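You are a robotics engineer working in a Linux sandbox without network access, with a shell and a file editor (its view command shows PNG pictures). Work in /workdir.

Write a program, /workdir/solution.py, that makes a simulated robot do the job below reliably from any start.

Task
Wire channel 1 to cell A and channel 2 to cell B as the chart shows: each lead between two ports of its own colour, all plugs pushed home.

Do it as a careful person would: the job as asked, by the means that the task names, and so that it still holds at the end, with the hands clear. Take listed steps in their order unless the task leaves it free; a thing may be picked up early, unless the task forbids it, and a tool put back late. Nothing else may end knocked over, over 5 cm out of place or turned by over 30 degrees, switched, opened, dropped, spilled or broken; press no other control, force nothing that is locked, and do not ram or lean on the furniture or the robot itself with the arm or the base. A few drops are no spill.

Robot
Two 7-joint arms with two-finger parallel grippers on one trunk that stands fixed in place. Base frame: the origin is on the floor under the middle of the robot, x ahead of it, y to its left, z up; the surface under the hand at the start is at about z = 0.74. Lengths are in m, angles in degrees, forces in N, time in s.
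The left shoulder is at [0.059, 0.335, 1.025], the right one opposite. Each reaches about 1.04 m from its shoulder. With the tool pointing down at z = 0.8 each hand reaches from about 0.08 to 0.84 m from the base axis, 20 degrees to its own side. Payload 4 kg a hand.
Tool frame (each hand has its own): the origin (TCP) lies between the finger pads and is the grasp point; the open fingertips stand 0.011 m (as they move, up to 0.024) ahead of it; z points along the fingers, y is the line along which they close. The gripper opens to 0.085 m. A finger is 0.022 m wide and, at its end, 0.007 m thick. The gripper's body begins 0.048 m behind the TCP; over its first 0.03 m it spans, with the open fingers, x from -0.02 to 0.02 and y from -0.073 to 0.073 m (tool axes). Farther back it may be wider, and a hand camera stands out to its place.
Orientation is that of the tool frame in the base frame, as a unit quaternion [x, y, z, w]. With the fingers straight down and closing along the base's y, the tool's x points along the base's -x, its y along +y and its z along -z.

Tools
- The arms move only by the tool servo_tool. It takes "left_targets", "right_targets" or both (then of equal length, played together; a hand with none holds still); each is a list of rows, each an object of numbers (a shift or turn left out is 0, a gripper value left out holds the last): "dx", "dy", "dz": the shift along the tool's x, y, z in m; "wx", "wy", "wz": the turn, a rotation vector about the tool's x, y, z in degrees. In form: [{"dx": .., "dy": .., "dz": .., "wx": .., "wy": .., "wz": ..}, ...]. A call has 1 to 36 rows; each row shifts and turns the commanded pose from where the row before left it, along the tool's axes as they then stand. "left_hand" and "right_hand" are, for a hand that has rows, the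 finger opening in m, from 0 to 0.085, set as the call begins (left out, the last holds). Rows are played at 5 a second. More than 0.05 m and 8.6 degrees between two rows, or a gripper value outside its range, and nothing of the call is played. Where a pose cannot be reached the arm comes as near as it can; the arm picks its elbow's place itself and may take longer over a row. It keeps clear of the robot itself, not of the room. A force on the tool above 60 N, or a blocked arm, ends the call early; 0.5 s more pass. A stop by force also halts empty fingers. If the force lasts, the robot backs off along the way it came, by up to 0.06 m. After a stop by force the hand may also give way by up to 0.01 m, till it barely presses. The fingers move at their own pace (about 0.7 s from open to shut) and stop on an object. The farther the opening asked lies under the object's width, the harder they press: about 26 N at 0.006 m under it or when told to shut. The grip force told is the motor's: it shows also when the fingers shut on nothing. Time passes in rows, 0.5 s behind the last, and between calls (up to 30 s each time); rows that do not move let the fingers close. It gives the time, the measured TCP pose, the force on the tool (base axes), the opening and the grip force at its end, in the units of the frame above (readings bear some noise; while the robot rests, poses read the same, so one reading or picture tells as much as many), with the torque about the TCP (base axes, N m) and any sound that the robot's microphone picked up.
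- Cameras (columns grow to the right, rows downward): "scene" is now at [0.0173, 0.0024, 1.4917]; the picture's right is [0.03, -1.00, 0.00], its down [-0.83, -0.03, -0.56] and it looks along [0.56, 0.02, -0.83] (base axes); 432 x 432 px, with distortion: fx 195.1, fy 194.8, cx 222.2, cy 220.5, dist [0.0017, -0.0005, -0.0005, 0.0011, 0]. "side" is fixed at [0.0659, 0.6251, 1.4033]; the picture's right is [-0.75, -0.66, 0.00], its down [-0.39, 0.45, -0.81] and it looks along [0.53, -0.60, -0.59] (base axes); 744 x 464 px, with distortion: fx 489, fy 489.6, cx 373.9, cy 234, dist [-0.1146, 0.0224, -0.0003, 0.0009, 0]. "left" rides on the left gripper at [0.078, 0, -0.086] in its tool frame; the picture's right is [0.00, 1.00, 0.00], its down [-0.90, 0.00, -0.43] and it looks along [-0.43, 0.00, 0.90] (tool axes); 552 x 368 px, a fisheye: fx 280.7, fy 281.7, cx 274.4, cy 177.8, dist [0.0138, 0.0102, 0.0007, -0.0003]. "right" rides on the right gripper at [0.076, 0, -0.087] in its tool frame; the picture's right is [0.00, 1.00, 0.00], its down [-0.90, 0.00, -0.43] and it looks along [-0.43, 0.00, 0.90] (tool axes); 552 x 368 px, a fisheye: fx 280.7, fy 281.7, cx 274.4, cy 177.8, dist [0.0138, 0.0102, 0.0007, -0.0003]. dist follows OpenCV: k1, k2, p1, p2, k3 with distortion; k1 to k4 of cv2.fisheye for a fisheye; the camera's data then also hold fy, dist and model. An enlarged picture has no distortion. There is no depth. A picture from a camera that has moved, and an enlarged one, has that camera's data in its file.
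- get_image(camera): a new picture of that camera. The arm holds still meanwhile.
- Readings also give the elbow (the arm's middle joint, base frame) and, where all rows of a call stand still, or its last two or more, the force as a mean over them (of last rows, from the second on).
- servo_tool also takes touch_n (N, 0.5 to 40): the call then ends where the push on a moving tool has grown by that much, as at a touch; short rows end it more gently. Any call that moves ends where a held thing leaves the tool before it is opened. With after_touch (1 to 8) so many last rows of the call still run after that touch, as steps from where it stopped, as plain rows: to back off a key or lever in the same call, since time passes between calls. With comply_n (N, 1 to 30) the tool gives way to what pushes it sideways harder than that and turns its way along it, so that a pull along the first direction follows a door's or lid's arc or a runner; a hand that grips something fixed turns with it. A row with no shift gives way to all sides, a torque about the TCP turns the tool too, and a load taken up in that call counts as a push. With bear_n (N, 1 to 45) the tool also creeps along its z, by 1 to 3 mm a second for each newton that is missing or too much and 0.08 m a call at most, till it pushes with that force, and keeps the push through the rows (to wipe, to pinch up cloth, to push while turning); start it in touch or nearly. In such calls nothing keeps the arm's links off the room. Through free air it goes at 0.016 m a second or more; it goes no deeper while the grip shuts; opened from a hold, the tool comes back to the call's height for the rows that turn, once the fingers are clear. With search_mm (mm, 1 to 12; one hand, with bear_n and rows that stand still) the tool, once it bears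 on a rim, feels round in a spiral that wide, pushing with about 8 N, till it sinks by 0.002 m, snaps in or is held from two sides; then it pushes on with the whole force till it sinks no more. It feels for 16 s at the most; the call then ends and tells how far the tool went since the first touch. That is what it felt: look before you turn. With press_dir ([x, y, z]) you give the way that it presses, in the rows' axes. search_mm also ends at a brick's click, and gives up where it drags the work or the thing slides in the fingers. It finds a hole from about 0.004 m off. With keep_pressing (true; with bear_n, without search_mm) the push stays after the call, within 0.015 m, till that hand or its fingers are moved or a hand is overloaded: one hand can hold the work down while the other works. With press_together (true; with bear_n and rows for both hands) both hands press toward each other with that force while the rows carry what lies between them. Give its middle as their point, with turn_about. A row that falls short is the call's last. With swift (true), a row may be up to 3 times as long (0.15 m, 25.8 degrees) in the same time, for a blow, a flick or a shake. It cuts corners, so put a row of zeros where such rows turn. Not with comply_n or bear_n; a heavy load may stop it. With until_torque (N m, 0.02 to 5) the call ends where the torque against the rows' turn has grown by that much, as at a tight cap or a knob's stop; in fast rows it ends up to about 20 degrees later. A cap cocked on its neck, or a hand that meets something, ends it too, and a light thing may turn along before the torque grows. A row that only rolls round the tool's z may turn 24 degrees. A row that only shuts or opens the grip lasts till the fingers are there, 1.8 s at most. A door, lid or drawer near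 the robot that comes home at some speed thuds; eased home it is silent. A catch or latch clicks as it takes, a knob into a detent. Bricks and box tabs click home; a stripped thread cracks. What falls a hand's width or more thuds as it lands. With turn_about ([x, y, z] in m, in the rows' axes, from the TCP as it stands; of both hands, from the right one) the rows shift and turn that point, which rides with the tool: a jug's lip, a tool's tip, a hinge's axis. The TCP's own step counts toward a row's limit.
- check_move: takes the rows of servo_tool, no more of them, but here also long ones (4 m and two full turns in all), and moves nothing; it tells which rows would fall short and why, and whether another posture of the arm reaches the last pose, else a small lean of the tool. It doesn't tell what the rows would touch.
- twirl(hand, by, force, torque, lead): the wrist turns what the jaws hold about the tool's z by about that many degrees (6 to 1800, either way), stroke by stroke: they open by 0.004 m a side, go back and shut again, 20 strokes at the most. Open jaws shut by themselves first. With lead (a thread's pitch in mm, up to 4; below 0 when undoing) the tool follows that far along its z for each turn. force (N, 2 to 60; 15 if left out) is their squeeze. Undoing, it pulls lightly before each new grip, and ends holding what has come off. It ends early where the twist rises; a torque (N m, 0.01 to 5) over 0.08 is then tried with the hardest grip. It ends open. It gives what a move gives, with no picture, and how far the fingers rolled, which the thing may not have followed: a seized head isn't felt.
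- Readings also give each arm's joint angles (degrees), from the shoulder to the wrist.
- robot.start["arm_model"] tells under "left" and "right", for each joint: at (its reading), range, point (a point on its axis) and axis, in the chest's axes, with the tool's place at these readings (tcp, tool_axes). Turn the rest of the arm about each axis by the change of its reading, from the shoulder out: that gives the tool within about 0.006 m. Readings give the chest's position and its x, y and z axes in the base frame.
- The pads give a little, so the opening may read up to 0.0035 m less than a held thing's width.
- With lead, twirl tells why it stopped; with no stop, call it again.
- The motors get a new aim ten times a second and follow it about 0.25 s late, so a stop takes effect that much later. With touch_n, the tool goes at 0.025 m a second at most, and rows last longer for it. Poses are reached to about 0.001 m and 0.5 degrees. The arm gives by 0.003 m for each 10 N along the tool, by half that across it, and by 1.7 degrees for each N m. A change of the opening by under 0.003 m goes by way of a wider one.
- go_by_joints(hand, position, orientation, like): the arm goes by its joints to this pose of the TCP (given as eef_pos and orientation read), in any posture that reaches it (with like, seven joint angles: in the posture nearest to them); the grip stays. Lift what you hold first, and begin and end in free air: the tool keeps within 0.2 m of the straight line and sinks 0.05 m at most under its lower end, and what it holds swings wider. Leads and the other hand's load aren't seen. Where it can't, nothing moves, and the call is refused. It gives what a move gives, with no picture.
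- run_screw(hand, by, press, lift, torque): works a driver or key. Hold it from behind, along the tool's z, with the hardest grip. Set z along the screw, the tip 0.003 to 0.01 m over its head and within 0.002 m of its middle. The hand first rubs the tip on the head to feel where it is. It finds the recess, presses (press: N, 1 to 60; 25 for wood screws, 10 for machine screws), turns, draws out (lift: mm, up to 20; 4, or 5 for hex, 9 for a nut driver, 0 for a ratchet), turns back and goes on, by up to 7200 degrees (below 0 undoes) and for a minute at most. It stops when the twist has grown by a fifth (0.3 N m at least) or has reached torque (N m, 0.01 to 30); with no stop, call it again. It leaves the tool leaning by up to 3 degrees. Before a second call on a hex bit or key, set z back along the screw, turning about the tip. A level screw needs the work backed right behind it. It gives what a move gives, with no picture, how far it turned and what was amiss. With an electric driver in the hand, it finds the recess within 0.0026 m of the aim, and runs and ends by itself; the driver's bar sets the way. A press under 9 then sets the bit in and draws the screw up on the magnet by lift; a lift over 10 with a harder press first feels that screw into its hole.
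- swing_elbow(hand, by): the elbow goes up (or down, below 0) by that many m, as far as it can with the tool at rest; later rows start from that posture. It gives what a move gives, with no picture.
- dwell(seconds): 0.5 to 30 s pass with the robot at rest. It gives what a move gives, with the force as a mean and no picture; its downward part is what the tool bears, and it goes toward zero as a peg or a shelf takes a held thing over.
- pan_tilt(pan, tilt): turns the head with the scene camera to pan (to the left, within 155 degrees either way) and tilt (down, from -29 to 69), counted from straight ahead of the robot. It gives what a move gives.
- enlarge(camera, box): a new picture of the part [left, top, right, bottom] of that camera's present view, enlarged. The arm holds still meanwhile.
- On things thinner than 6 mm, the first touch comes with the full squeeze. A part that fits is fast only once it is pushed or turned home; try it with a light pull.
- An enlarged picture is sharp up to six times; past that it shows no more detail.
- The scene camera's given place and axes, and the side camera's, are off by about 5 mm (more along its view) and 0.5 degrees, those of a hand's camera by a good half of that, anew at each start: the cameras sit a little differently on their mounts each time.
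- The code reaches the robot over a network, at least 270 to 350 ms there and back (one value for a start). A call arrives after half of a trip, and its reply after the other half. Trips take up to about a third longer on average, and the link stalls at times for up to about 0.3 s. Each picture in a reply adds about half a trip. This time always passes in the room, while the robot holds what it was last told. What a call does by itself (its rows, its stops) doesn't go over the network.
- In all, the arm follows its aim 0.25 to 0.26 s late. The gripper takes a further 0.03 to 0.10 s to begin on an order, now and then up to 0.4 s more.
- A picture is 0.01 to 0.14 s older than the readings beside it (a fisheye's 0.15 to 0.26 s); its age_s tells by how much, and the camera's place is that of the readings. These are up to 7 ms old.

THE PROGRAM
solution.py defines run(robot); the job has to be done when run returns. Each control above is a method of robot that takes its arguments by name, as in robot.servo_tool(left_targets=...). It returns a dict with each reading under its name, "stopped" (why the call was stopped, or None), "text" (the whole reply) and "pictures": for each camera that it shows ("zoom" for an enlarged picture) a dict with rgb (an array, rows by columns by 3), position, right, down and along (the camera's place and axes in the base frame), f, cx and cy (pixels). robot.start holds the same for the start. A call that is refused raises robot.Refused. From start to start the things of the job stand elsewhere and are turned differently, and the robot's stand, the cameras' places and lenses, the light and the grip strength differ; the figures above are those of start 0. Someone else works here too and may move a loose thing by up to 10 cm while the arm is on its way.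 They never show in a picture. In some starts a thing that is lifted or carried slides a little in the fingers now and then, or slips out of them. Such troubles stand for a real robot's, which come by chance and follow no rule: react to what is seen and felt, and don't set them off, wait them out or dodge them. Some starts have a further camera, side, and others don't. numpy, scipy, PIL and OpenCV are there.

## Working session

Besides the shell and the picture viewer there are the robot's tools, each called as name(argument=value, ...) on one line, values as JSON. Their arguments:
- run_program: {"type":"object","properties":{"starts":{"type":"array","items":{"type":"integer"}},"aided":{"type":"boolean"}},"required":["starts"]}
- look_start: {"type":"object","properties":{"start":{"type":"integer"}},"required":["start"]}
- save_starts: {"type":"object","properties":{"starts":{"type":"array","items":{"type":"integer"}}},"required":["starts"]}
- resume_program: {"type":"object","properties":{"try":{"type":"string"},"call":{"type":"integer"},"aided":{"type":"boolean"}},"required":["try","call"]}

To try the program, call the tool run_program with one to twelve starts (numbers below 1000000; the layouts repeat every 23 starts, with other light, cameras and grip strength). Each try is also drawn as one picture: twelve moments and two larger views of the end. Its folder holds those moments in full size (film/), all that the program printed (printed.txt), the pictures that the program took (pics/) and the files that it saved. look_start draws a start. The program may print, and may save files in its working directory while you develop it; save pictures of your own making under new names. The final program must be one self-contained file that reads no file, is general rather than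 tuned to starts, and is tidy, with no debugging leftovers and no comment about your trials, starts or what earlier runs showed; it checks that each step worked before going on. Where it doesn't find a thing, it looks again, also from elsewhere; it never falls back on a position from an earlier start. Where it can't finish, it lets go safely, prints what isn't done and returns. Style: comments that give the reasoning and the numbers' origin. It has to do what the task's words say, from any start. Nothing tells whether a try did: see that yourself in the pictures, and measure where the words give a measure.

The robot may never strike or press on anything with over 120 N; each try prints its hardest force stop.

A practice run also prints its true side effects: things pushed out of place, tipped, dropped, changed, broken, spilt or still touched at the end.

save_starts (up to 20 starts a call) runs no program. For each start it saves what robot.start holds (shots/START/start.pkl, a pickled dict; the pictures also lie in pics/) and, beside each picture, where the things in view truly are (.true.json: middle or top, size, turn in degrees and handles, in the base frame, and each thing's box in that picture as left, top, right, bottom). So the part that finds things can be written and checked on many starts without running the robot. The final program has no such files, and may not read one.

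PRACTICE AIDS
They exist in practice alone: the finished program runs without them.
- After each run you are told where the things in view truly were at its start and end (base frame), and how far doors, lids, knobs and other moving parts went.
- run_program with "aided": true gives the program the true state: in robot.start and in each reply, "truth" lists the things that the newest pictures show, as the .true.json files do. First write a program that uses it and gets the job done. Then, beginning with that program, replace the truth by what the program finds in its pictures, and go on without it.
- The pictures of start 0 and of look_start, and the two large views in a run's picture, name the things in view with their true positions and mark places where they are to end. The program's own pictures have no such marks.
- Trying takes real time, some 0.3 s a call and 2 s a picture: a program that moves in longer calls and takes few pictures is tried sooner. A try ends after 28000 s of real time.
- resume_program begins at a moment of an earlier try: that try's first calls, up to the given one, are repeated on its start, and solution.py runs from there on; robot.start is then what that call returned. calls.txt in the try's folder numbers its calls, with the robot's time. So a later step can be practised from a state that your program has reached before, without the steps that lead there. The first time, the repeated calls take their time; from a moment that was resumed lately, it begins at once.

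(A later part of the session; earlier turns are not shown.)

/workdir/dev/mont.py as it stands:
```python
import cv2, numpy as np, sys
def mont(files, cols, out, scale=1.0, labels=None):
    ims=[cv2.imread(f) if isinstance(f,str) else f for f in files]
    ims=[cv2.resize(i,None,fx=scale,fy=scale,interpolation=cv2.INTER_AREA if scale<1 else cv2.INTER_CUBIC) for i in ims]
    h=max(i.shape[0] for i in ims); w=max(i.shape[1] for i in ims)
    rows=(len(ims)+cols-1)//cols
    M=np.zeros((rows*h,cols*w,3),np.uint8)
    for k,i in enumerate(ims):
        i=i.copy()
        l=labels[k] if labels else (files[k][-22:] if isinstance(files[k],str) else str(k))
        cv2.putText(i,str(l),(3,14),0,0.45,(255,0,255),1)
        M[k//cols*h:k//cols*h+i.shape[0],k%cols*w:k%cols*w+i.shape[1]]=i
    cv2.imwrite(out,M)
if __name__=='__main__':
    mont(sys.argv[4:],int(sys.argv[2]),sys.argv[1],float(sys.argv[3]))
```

View /workdir/dev/m.png

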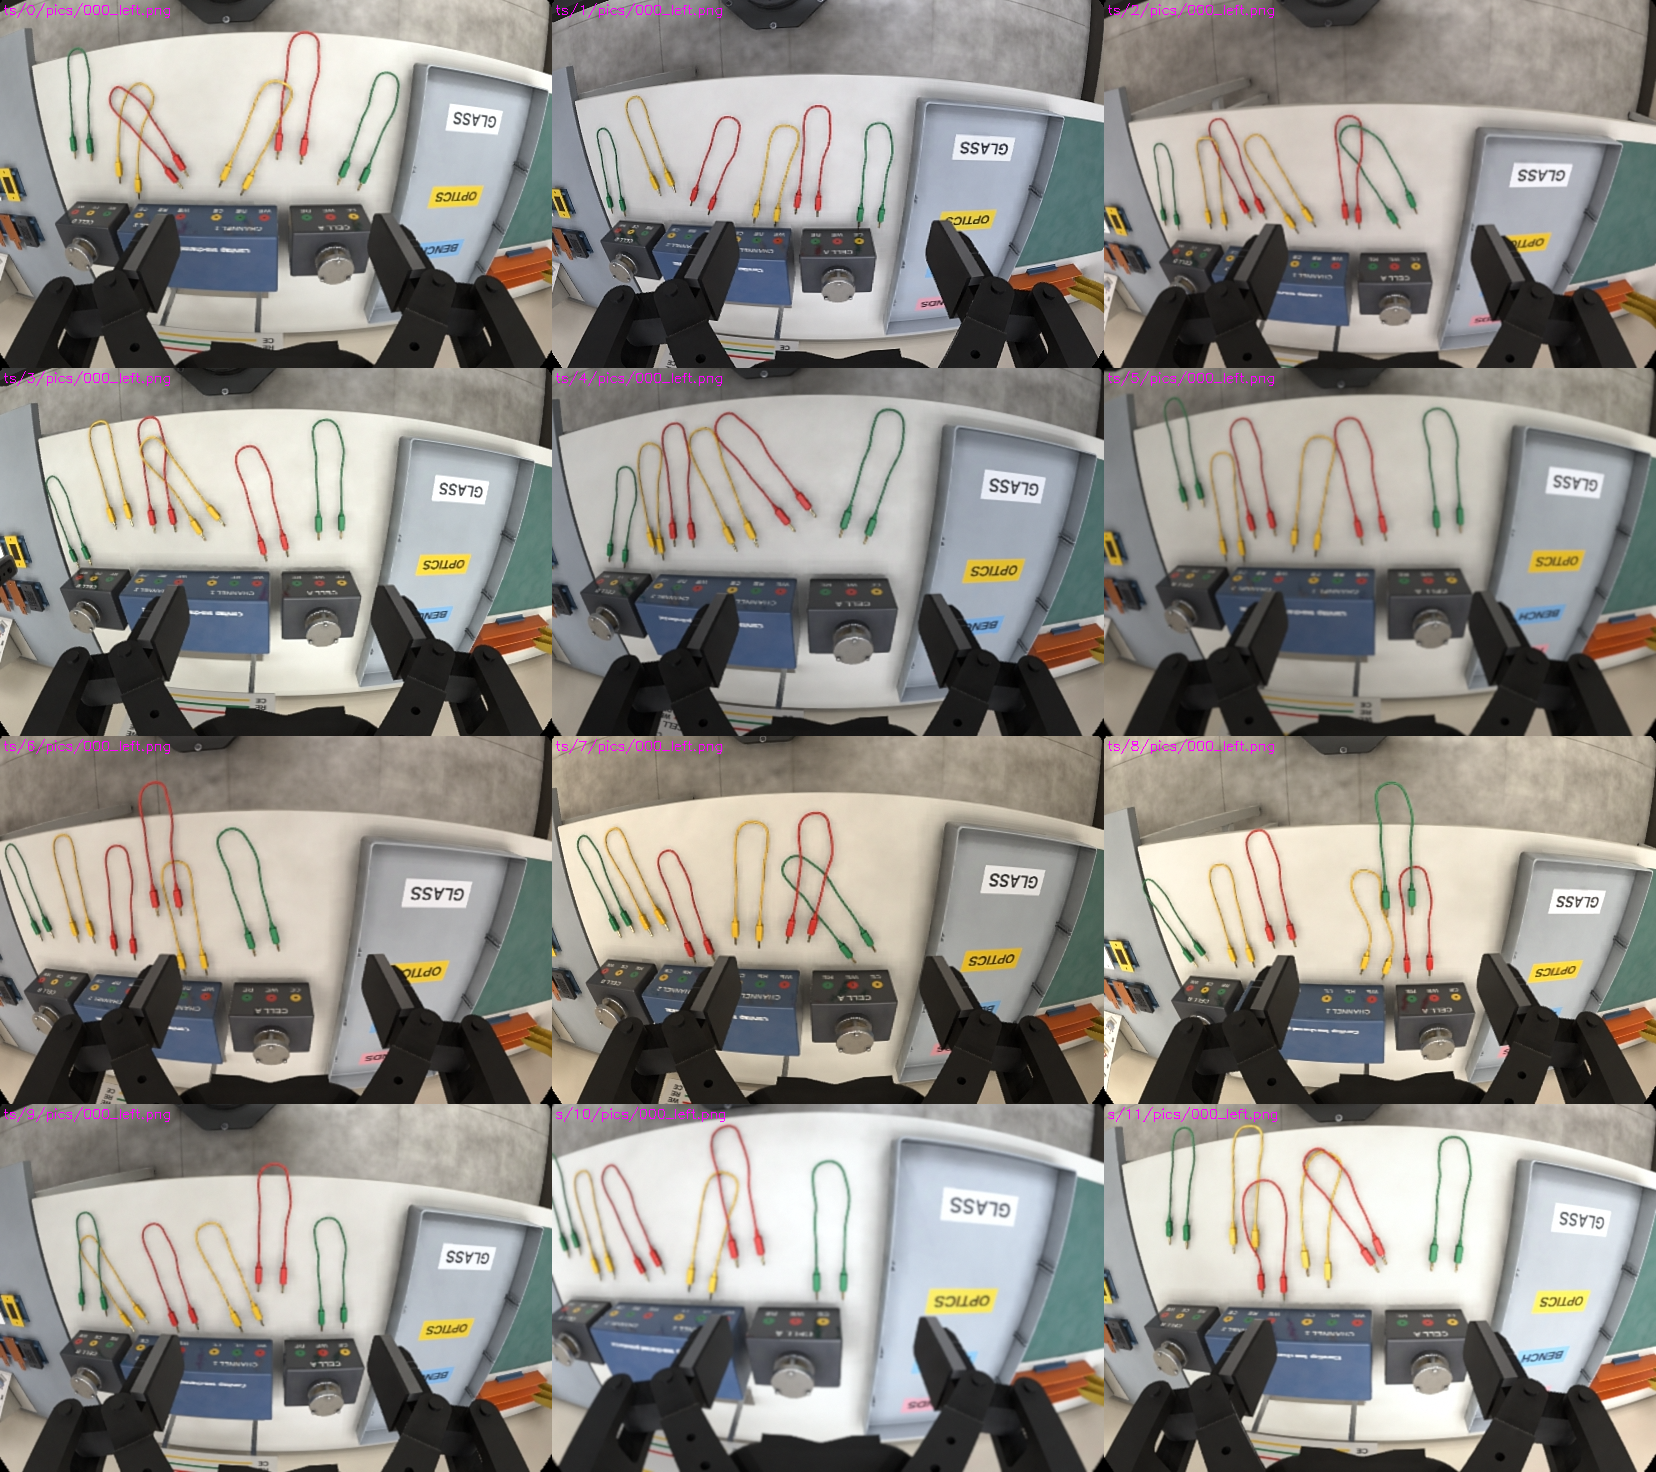

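View /workdir/dev/m2.png

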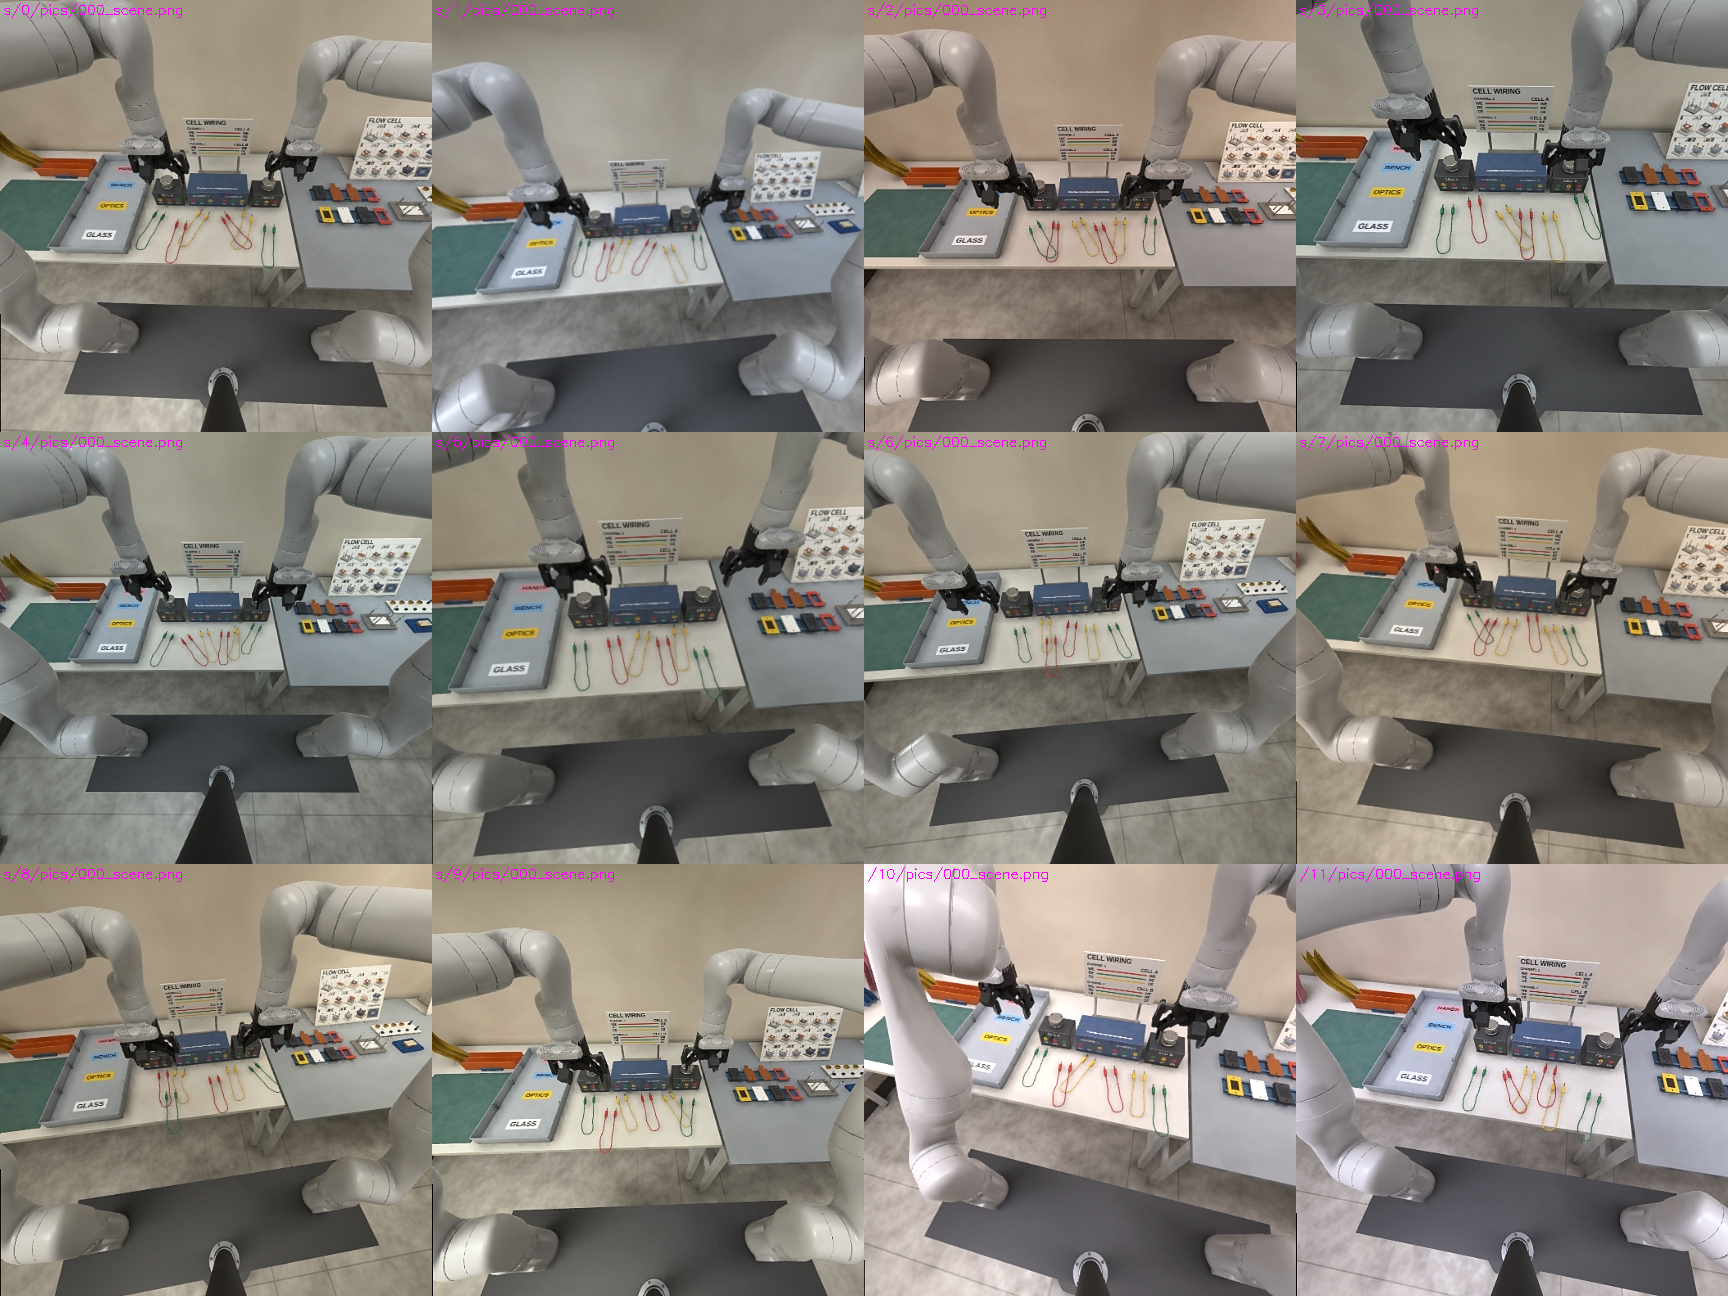

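```bash
cd /workdir; python3 dev/mont.py dev/m.png 3 1 shots/{12,13,14,15,16,17,18,19,20,21,22}/pics/000_left.png; python3 - <<'E'
import json,pickle,glob
names=set()
for s in range(23):
    d=pickle.load(open(f'shots/{s}/start.pkl','rb'))
    T={}
    for f in glob.glob(f'shots/{s}/pics/*.true.json'):
        for t in json.load(open(f))['things']:
            T[(t['name'],tuple(t['centre']))]=t; names.add(t['name'])
    P=[t for t in T.values() if 'plug' in t['name']]
    xs=[p['centre'][0] for p in P]; ys=[p['centre'][1] for p in P]; zs=[p['centre'][2] for p in P]
    print(s,list(d['pictures']),d['left_eef_pos'],d['right_eef_pos'],len(P),min(xs),max(xs),min(ys),max(ys),min(zs),max(zs),min(p['yaw'] for p in P),max(p['yaw'] for p in P),min(p['tilt'] for p in P), d['chest position'], [round(d['pictures'][c]['f']) for c in d['pictures']],d['pictures']['left']['rgb'].shape)
print(names)
E
```

```text
0 ['scene', 'right', 'left', 'side'] [0.424, 0.1782, 1.1022] [0.509, -0.1902, 1.0428] 10 0.492 0.581 -0.215 0.341 0.746 0.746 -107.0 -57.0 89 [0.0001, 0.0, 1.0249] [195, 281, 281, 489] (368, 552, 3)
1 ['scene', 'right', 'left', 'side'] [0.4093, 0.2095, 1.1253] [0.4772, -0.2604, 1.0771] 10 0.56 0.639 -0.314 0.315 0.746 0.746 -119.0 -78.0 90 [-0.0001, -0.0, 1.0248] [183, 281, 281, 550] (368, 552, 3)
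2 ['scene', 'right', 'left', 'side'] [0.4147, 0.1989, 1.1018] [0.4304, -0.1614, 1.0897] 10 0.596 0.659 -0.316 0.256 0.746 0.746 -103.0 -60.0 90 [0.0, 0.0001, 1.0247] [210, 281, 281, 498] (368, 552, 3)
3 ['scene', 'right', 'left', 'side'] [0.4149, 0.1974, 1.1263] [0.4439, -0.1201, 1.0472] 10 0.493 0.591 -0.262 0.316 0.746 0.746 -88.0 -76.0 88 [-0.0001, -0.0, 1.025] [228, 281, 281, 484] (368, 552, 3)
4 ['scene', 'right', 'left', 'side'] [0.4882, 0.2386, 1.0728] [0.4277, -0.1688, 1.0863] 10 0.533 0.633 -0.21 0.306 0.746 0.746 -117.0 -54.0 90 [0.0, 0.0002, 1.0248] [172, 281, 281, 551] (368, 552, 3)
5 ['scene', 'right', 'left', 'side'] [0.4375, 0.1421, 1.1019] [0.4738, -0.2665, 1.0855] 10 0.463 0.579 -0.232 0.282 0.746 0.746 -92.0 -79.0 90 [0.0002, 0.0, 1.0248] [223, 281, 281, 506] (368, 552, 3)
6 ['scene', 'right', 'left', 'side'] [0.4653, 0.2808, 1.0563] [0.429, -0.1654, 1.0794] 10 0.555 0.647 -0.225 0.284 0.746 0.746 -99.0 -76.0 88 [0.0, -0.0002, 1.0249] [189, 281, 281, 570] (368, 552, 3)
7 ['scene', 'right', 'left', 'side'] [0.4908, 0.2333, 1.0589] [0.5227, -0.1489, 1.0306] 10 0.615 0.683 -0.189 0.303 0.746 0.748 -104.0 -55.0 87 [-0.0001, -0.0, 1.025] [207, 281, 281, 511] (368, 552, 3)
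8 ['scene', 'right', 'left', 'side'] [0.4413, 0.1292, 1.0753] [0.4228, -0.181, 1.0979] 10 0.54 0.674 -0.281 0.219 0.746 0.746 -87.0 -64.0 88 [-0.0001, -0.0, 1.0249] [196, 281, 281, 475] (368, 552, 3)
9 ['scene', 'right', 'left', 'side'] [0.4203, 0.1865, 1.0947] [0.512, -0.1818, 1.0431] 10 0.537 0.635 -0.215 0.317 0.746 0.746 -106.0 -63.0 89 [0.0, -0.0, 1.0248] [192, 281, 281, 515] (368, 552, 3)
10 ['scene', 'right', 'left', 'side'] [0.5053, 0.3713, 1.0509] [0.4494, -0.0976, 1.0985] 10 0.539 0.626 -0.157 0.4 0.746 0.746 -90.0 -71.0 89 [-0.0002, 0.0, 1.0246] [225, 281, 281, 570] (368, 552, 3)
11 ['scene', 'right', 'left', 'side'] [0.4375, 0.1414, 1.0775] [0.479, -0.2572, 1.0508] 10 0.462 0.574 -0.239 0.276 0.746 0.746 -105.0 -58.0 90 [0.0001, -0.0001, 1.0248] [219, 281, 281, 570] (368, 552, 3)
12 ['scene', 'right', 'left', 'side'] [0.423, 0.18, 1.0895] [0.4344, -0.1503, 1.0891] 10 0.551 0.632 -0.286 0.263 0.746 0.746 -115.0 -70.0 90 [-0.0001, -0.0002, 1.0246] [191, 281, 281, 522] (368, 552, 3)
13 ['scene', 'right', 'left', 'side'] [0.473, 0.2672, 1.0425] [0.453, -0.0782, 1.0876] 10 0.505 0.633 -0.159 0.38 0.746 0.746 -128.0 -80.0 89 [0.0001, 0.0, 1.0248] [220, 281, 281, 528] (368, 552, 3)
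14 ['scene', 'right', 'left', 'side'] [0.5406, 0.056, 1.1211] [0.4654, -0.2809, 1.0533] 10 0.494 0.578 -0.355 0.176 0.746 0.746 -121.0 -66.0 90 [0.0, -0.0, 1.0248] [206, 281, 281, 505] (368, 552, 3)
15 ['scene', 'right', 'left', 'side'] [0.4329, 0.1551, 1.0943] [0.4104, -0.2075, 1.0947] 10 0.574 0.703 -0.191 0.258 0.746 0.746 -119.0 -75.0 90 [-0.0, 0.0001, 1.0248] [199, 281, 281, 534] (368, 552, 3)
16 ['scene', 'right', 'left', 'side'] [0.4305, 0.1615, 1.1005] [0.42, -0.1877, 1.1035] 10 0.592 0.683 -0.329 0.215 0.746 0.746 -90.0 -62.0 90 [0.0, 0.0001, 1.0247] [226, 281, 281, 514] (368, 552, 3)
17 ['scene', 'right', 'left', 'side'] [0.4422, 0.1259, 1.0917] [0.4582, -0.3833, 1.1139] 10 0.589 0.636 -0.389 0.142 0.746 0.746 -112.0 -68.0 90 [-0.0001, 0.0, 1.0247] [228, 281, 281, 525] (368, 552, 3)
18 ['scene', 'right', 'left', 'side'] [0.5071, 0.3688, 1.0985] [0.4349, -0.1493, 1.0923] 10 0.598 0.691 -0.175 0.345 0.746 0.748 -122.0 -57.0 87 [-0.0001, -0.0002, 1.025] [176, 281, 281, 520] (368, 552, 3)
19 ['scene', 'right', 'left', 'side'] [0.4782, 0.2589, 1.0951] [0.4424, -0.1256, 1.0569] 10 0.516 0.636 -0.189 0.384 0.746 0.746 -109.0 -60.0 90 [-0.0002, -0.0002, 1.0247] [194, 281, 281, 483] (368, 552, 3)
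20 ['scene', 'right', 'left', 'side'] [0.4217, 0.1831, 1.1091] [0.4146, -0.1989, 1.1249] 10 0.493 0.591 -0.266 0.263 0.746 0.75 -113.0 -93.0 90 [0.0001, 0.0001, 1.0248] [182, 281, 281, 516] (368, 552, 3)
21 ['scene', 'right', 'left', 'side'] [0.4157, 0.1966, 1.0856] [0.5249, -0.14, 1.0229] 10 0.51 0.642 -0.181 0.329 0.746 0.746 -116.0 -59.0 88 [-0.0002, -0.0, 1.0248] [232, 281, 281, 540] (368, 552, 3)
22 ['scene', 'right', 'left', 'side'] [0.4817, 0.2512, 1.077] [0.437, -0.1427, 1.0514] 10 0.512 0.614 -0.224 0.287 0.746 0.746 -113.0 -83.0 90 [-0.0001, -0.0, 1.0248] [226, 281, 281, 545] (368, 552, 3)
{'red patch lead', 'green patch lead', 'yellow banana plug', 'red banana plug', 'yellow patch lead', 'green banana plug'}
```

View /workdir/dev/m.png

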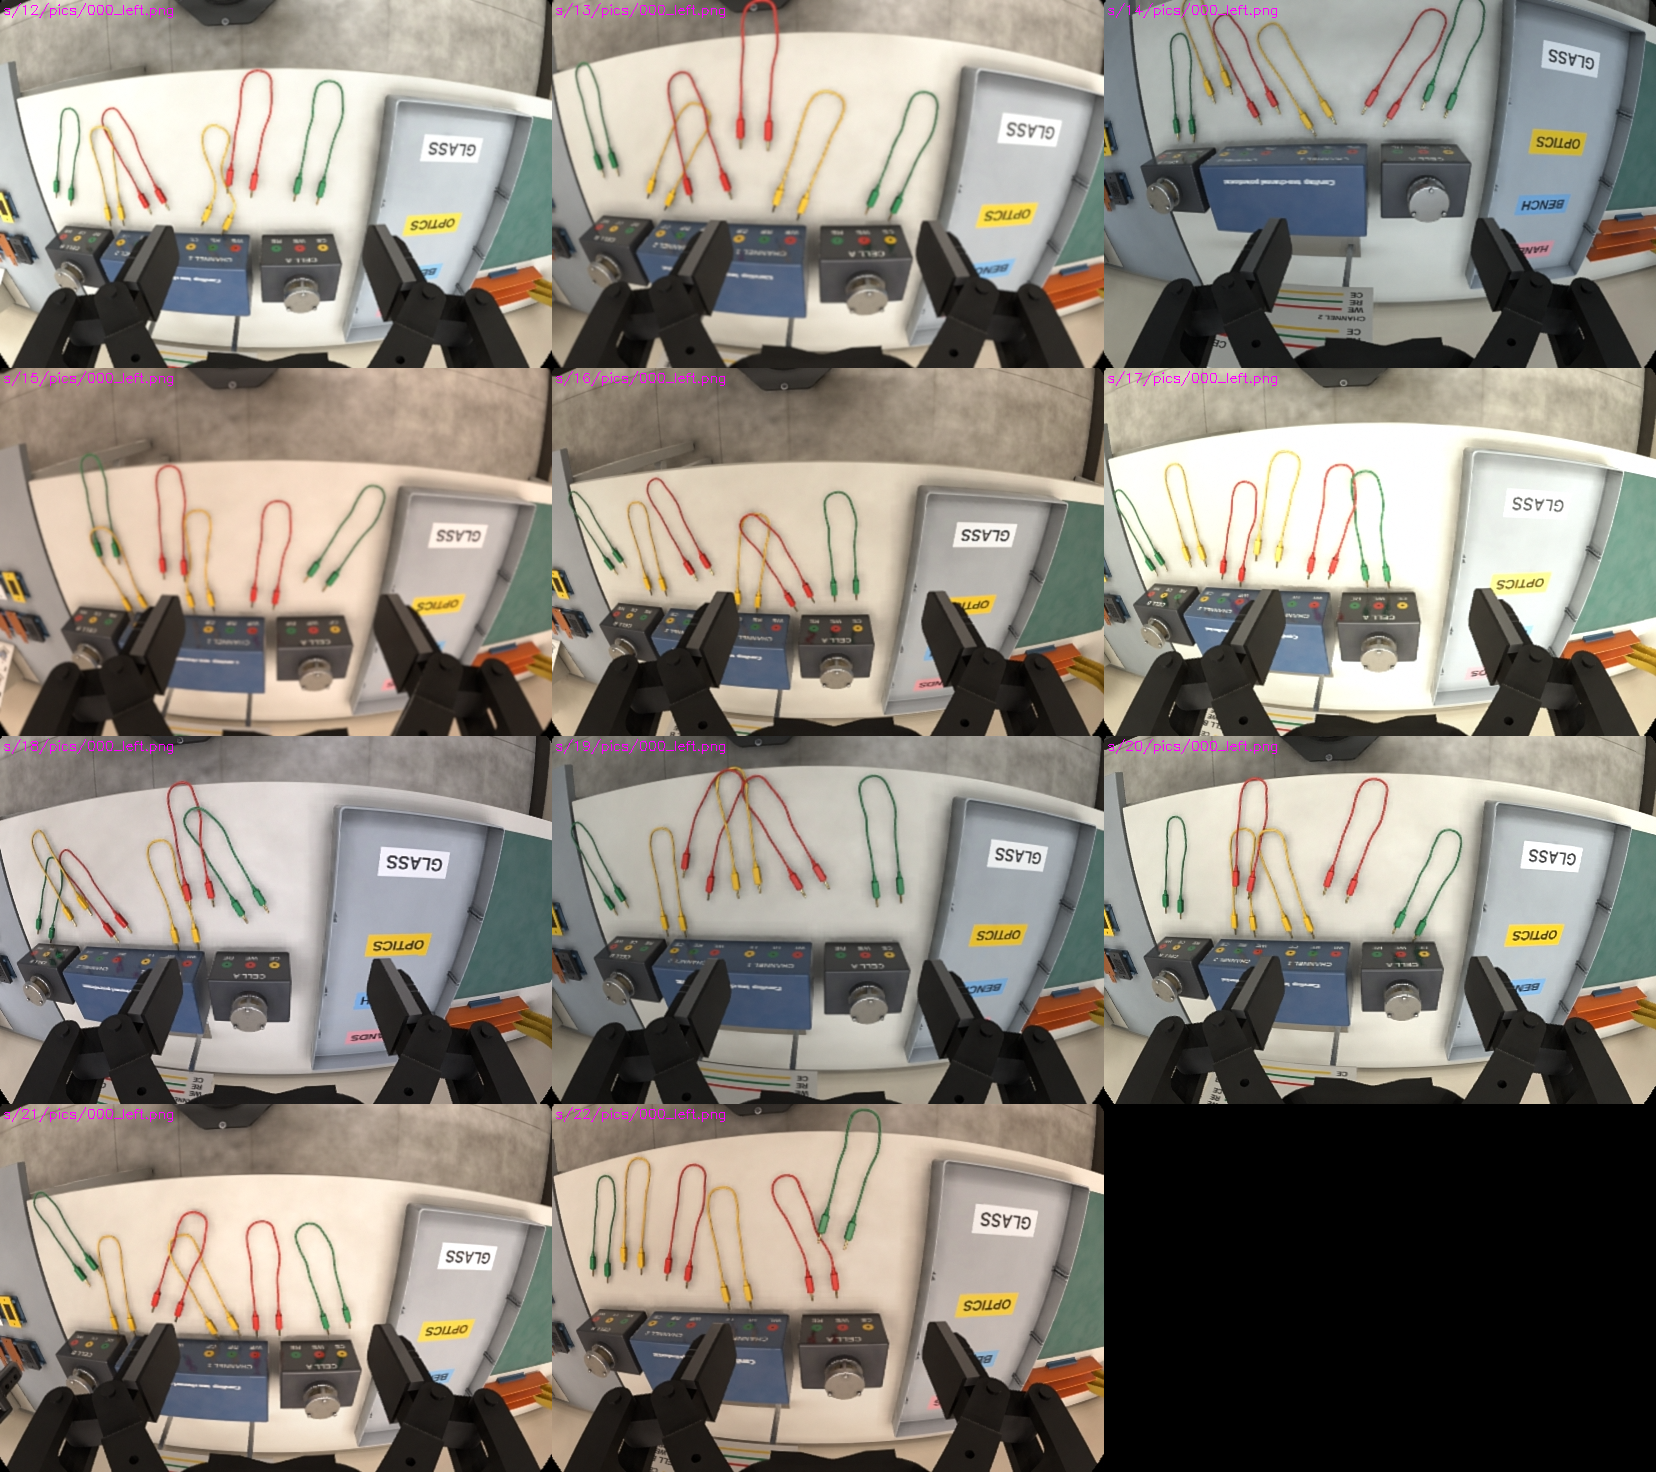

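```bash
cd /workdir; cat > dev/lib0.py <<'E'
import numpy as np, cv2, pickle, time
from scipy.spatial.transform import Rotation as Rot
DOWN=np.array([[-1.,0,0],[0,1,0],[0,0,-1]])
def tool_R(yaw=0,tilt=0):
    return Rot.from_euler('z',yaw,degrees=True).as_matrix()@Rot.from_euler('y',-tilt,degrees=True).as_matrix()@DOWN
class Bot:
    def __init__(s,robot):
        s.r=robot; s.last=robot.start; s.log=[]
    def pose(s,h):
        return np.array(s.last[h+'_eef_pos']),Rot.from_quat(s.last[h+'_orientation']).as_matrix()
    def call(s,name,**kw):
        o=getattr(s.r,name)(**kw)
        if 'left_eef_pos' in o: s.last=o
        s.log.append((name,kw,o)); return o
    def rows(s,p,R,p1,R1,step=0.03,turn=7,n=None):
        rv=Rot.from_matrix(R.T@R1).as_rotvec(degrees=True)
        n=n or max(1,int(np.ceil(max(np.linalg.norm(p1-p)/step,np.linalg.norm(rv)/turn))))
        out=[];Rk=R
        for k in range(n):
            d=Rk.T@(p1-p)/n; w=rv/n
            out.append(dict(dx=float(d[0]),dy=float(d[1]),dz=float(d[2]),wx=float(w[0]),wy=float(w[1]),wz=float(w[2])))
            Rk=Rk@Rot.from_rotvec(w,degrees=True).as_matrix()
        return out
    def move(s,h,p1,R1=None,grip=None,step=0.03,turn=7,still=0,**kw):
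        p,R=s.pose(h); p1=np.array(p1,float); R1=R if R1 is None else R1
        rows=s.rows(p,R,p1,R1,step,turn)+[dict(dx=0.)]*still
        if grip is not None: kw[h+'_hand']=grip
        o=s.call('servo_tool',**{h+'_targets':rows},**kw)
        p,R=s.pose(h)
        print(h,'t',o['t'],'err',np.round((p-p1)*1000,1),np.round(Rot.from_matrix(R@R1.T).as_rotvec(degrees=True),1),'F',o[h+'_wrist_force'],'T',o[h+'_ft_torque'],'w',o[h+'_gripper_width'],o[h+'_gripper_force'],o['stopped'],list(o.get('pictures',{})))
        return o
    def save(s,name='log.pkl'):
        pickle.dump([('start',{},s.r.start)]+s.log,open(name,'wb'))
E
cat dev/lib0.py > solution.py; cat >> solution.py <<'E'
def run(robot):
    b=Bot(robot)
    o=b.call('enlarge',camera='scene',box=[178,110,258,190]); print(o['text']); print({k:v for k,v in o['pictures']['zoom'].items() if k!='rgb'},o['pictures']['zoom']['rgb'].shape)
    o=b.move('right',[0.45,-0.35,1.05]); print(o['text'])
    for y in (0.26,0.12,0.0):
        o=b.move('left',[0.52,y,0.88],tool_R(0,30),grip=0.085)
        o=b.call('get_image',camera='left')
    print(o['text'])
    for y in (0.0,0.12,0.26):
        o=b.move('left',[0.57,y,0.83],tool_R(0,35),grip=0.085)
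        o=b.call('get_image',camera='left')
    o=b.call('enlarge',camera='left',box=[176,100,376,260]); print({k:v for k,v in o['pictures']['zoom'].items() if k!='rgb'},o['pictures']['zoom']['rgb'].shape)
    o=b.move('left',[0.55,0.32,0.81],tool_R(0,0),grip=0.03)
    o=b.call('get_image',camera='left')
    o=b.call('enlarge',camera='left',box=[176,100,376,260])
    o=b.call('enlarge',camera='side',box=[180,200,400,400])
    b.save()
E
```

```text
(no output)
```

run_program(starts=[0], aided=true)

```text
start 0: the program ran to its end; ended at 22 s after 19 calls; force stops 0; side effects: none; picture: runs/003_start0/film.png
truly, at the start (base frame, m): red patch lead middle [0.456, -0.055, 0.745]; red banana plug middle [0.536, 0.013, 0.746], turned -64.0 degrees; red banana plug middle [0.56, -0.005, 0.746], turned -57.0 degrees; green patch lead middle [0.45, 0.352, 0.743]; green banana plug middle [0.562, 0.341, 0.746], turned -107.0 degrees; green banana plug middle [0.55, 0.301, 0.746], turned -107.0 degrees; yellow patch lead middle [0.459, -0.068, 0.743]; yellow banana plug middle [0.581, -0.082, 0.746], turned -100.0 degrees; yellow banana plug middle [0.547, -0.117, 0.746], turned -99.0 degrees; red patch lead middle [0.395, 0.22, 0.743]; red banana plug middle [0.509, 0.228, 0.746], turned -97.0 degrees; red banana plug middle [0.501, 0.186, 0.746], turned -95.0 degrees; green patch lead middle [0.385, -0.179, 0.743]; green banana plug middle [0.498, -0.174, 0.746], turned -99.0 degrees; green banana plug middle [0.492, -0.215, 0.746], turned -99.0 degrees; yellow patch lead middle [0.465, 0.161, 0.743]
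truly, at the end (base frame, m): red patch lead middle [0.456, -0.055, 0.745]; red banana plug middle [0.536, 0.013, 0.746], turned -64.0 degrees; red banana plug middle [0.56, -0.005, 0.746], turned -57.0 degrees; green patch lead middle [0.45, 0.352, 0.743]; green banana plug middle [0.562, 0.341, 0.746], turned -107.0 degrees; green banana plug middle [0.55, 0.301, 0.746], turned -107.0 degrees; yellow patch lead middle [0.459, -0.068, 0.743]; yellow banana plug middle [0.581, -0.082, 0.746], turned -100.0 degrees; yellow banana plug middle [0.547, -0.117, 0.746], turned -99.0 degrees; red patch lead middle [0.395, 0.22, 0.743]; red banana plug middle [0.509, 0.228, 0.746], turned -97.0 degrees; red banana plug middle [0.501, 0.186, 0.746], turned -95.0 degrees; green patch lead middle [0.385, -0.179, 0.743]; green banana plug middle [0.498, -0.174, 0.746], turned -99.0 degrees; green banana plug middle [0.492, -0.215, 0.746], turned -99.0 degrees; yellow patch lead middle [0.465, 0.161, 0.743]
5.40 times; it has an f, cx and cy of its own
{'position': array([0.0173, 0.0024, 1.4917]), 'right': array([ 0.0335, -0.9994,  0.    ]), 'down': array([-0.8253, -0.0277, -0.564 ]), 'along': array([ 0.5636,  0.0189, -0.8258]), 'f': 1052.8, 'cx': 238.9, 'cy': 596.4, 'age_s': 0.024} (432, 432, 3)
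right t 2.5 err [ 1.4 -2.1 -2. ] [ 0.1 -0.1  0.1] F [-0.2, 0.3, -0.4] T [0.01, -0.02, -0.01] w 0.0848 0.0 None []
t: 2.5
left_eef_pos: [0.4241, 0.1783, 1.1021]
left_orientation: [0.0, 1.0, 0.0, 0.0]
left_wrist_force: [-0.3, -0.2, 0.3]
left_ft_torque: [-0.02, 0.01, 0.05]
left_gripper_width: 0.0851
left_gripper_force: 0.1
left_joint angles: [-6.4, 14.5, -38.2, 82.6, 8.9, 85.9, 148.5]
left_elbow: [0.1614, 0.3474, 1.4333]
right_eef_pos: [0.4514, -0.3521, 1.048]
right_orientation: [-0.001, 1.0, 0.001, 0.001]
right_wrist_force: [-0.2, 0.3, -0.4]
right_ft_torque: [0.01, -0.02, -0.01]
right_gripper_width: 0.0848
right_gripper_force: 0.0
right_joint angles: [-39.7, 17.8, -48.5, 91.4, 13.5, 76.8, 169.6]
right_elbow: [0.1508, -0.4165, 1.4272]
right joints allow a turn about the tool's z of: [360.0, -50.0]
chest position: [0.0001, 0.0, 1.0249]
chest axes: [[1.0, 0.0, 0.0], [0.0, 1.0, 0.0], [0.0, 0.0, 1.0]]
head pan, tilt: [1.9, 55.7]
left t 5.5 err [-2.1  2.2 -0.4] [-0.1  0.1  0.1] F [0.5, -0.3, 0.3] T [-0.01, 0.01, 0.03] w 0.0851 0.1 None []
left t 7.9 err [ 1.  -2.5 -0.9] [0.1 0.1 0.1] F [-0.9, -0.1, 1.1] T [0.04, 0.01, 0.03] w 0.0851 0.0 None []
left t 10.1 err [ 2.  -0.5 -0.7] [ 0.2 -0.3 -0.2] F [-0.1, 0.0, 0.1] T [-0.02, 0.0, 0.03] w 0.0851 0.1 None []
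taken
left t 12.1 err [-3.5 -0.1  1.6] [ 0.   0.4 -0.1] F [0.0, 0.6, -0.3] T [0.02, 0.0, 0.03] w 0.0851 0.1 None []
left t 14.4 err [ 0.1 -0.7 -2.3] [-0.1 -0.3 -0.3] F [0.4, 1.0, -0.1] T [0.02, -0.01, -0.02] w 0.0851 0.1 None []
left t 16.8 err [1.8 0.8 1.7] [ 0.  -0.3  0.4] F [-0.5, 0.3, 0.2] T [-0.01, 0.01, 0.0] w 0.0851 0.0 None []
{'position': array([0.4581, 0.26  , 0.8572]), 'right': array([-0.0058,  1.    ,  0.0019]), 'down': array([0.4873, 0.0011, 0.8732]), 'along': array([ 0.8732,  0.006 , -0.4872]), 'f': 721.9, 'cx': 271.1, 'cy': 269.4, 'age_s': 0.174} (552, 552, 3)
left t 20.1 err [-0.7  1.7  0. ] [0.2 0.2 0.2] F [0.0, -0.7, -0.3] T [-0.01, 0.0, -0.01] w 0.0301 0.0 None []
```

```bash
cd /workdir; ls runs/003_start0 runs/003_start0/pics; cat runs/003_start0/calls.txt | cut -c1-200; cd runs/003_start0/pics; python3 ../../../dev/mont.py ../../../dev/m.png 3 1 $(ls *.png | grep -v ^000)
```

```text
runs/003_start0:
calls.txt
film
film.png
log.pkl
pics
printed.txt
solution.py

runs/003_start0/pics:
000_left.json
000_left.png
000_right.json
000_right.png
000_scene.json
000_scene.png
000_side.json
000_side.png
001_zoom.json
001_zoom.png
005_left.json
005_left.png
007_left.json
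007_left.png
009_left.json
009_left.png
012_left.json
012_left.png
014_left.json
014_left.png
016_left.json
016_left.png
017_zoom.json
017_zoom.png
020_left.json
020_left.png
021_zoom.json
021_zoom.png
022_zoom.json
022_zoom.png
1 0.2 s enlarge
2 2.5 s servo_tool
3 5.5 s servo_tool
4 5.8 s get_image
5 7.9 s servo_tool
6 8.2 s get_image
7 10.1 s servo_tool
8 10.4 s get_image
9 12.1 s servo_tool
10 12.4 s get_image
11 14.4 s servo_tool
12 14.8 s get_image
13 16.8 s servo_tool
14 17.2 s get_image
15 17.7 s enlarge
16 20.1 s servo_tool
17 20.5 s get_image
18 21.0 s enlarge
19 21.5 s enlarge
```

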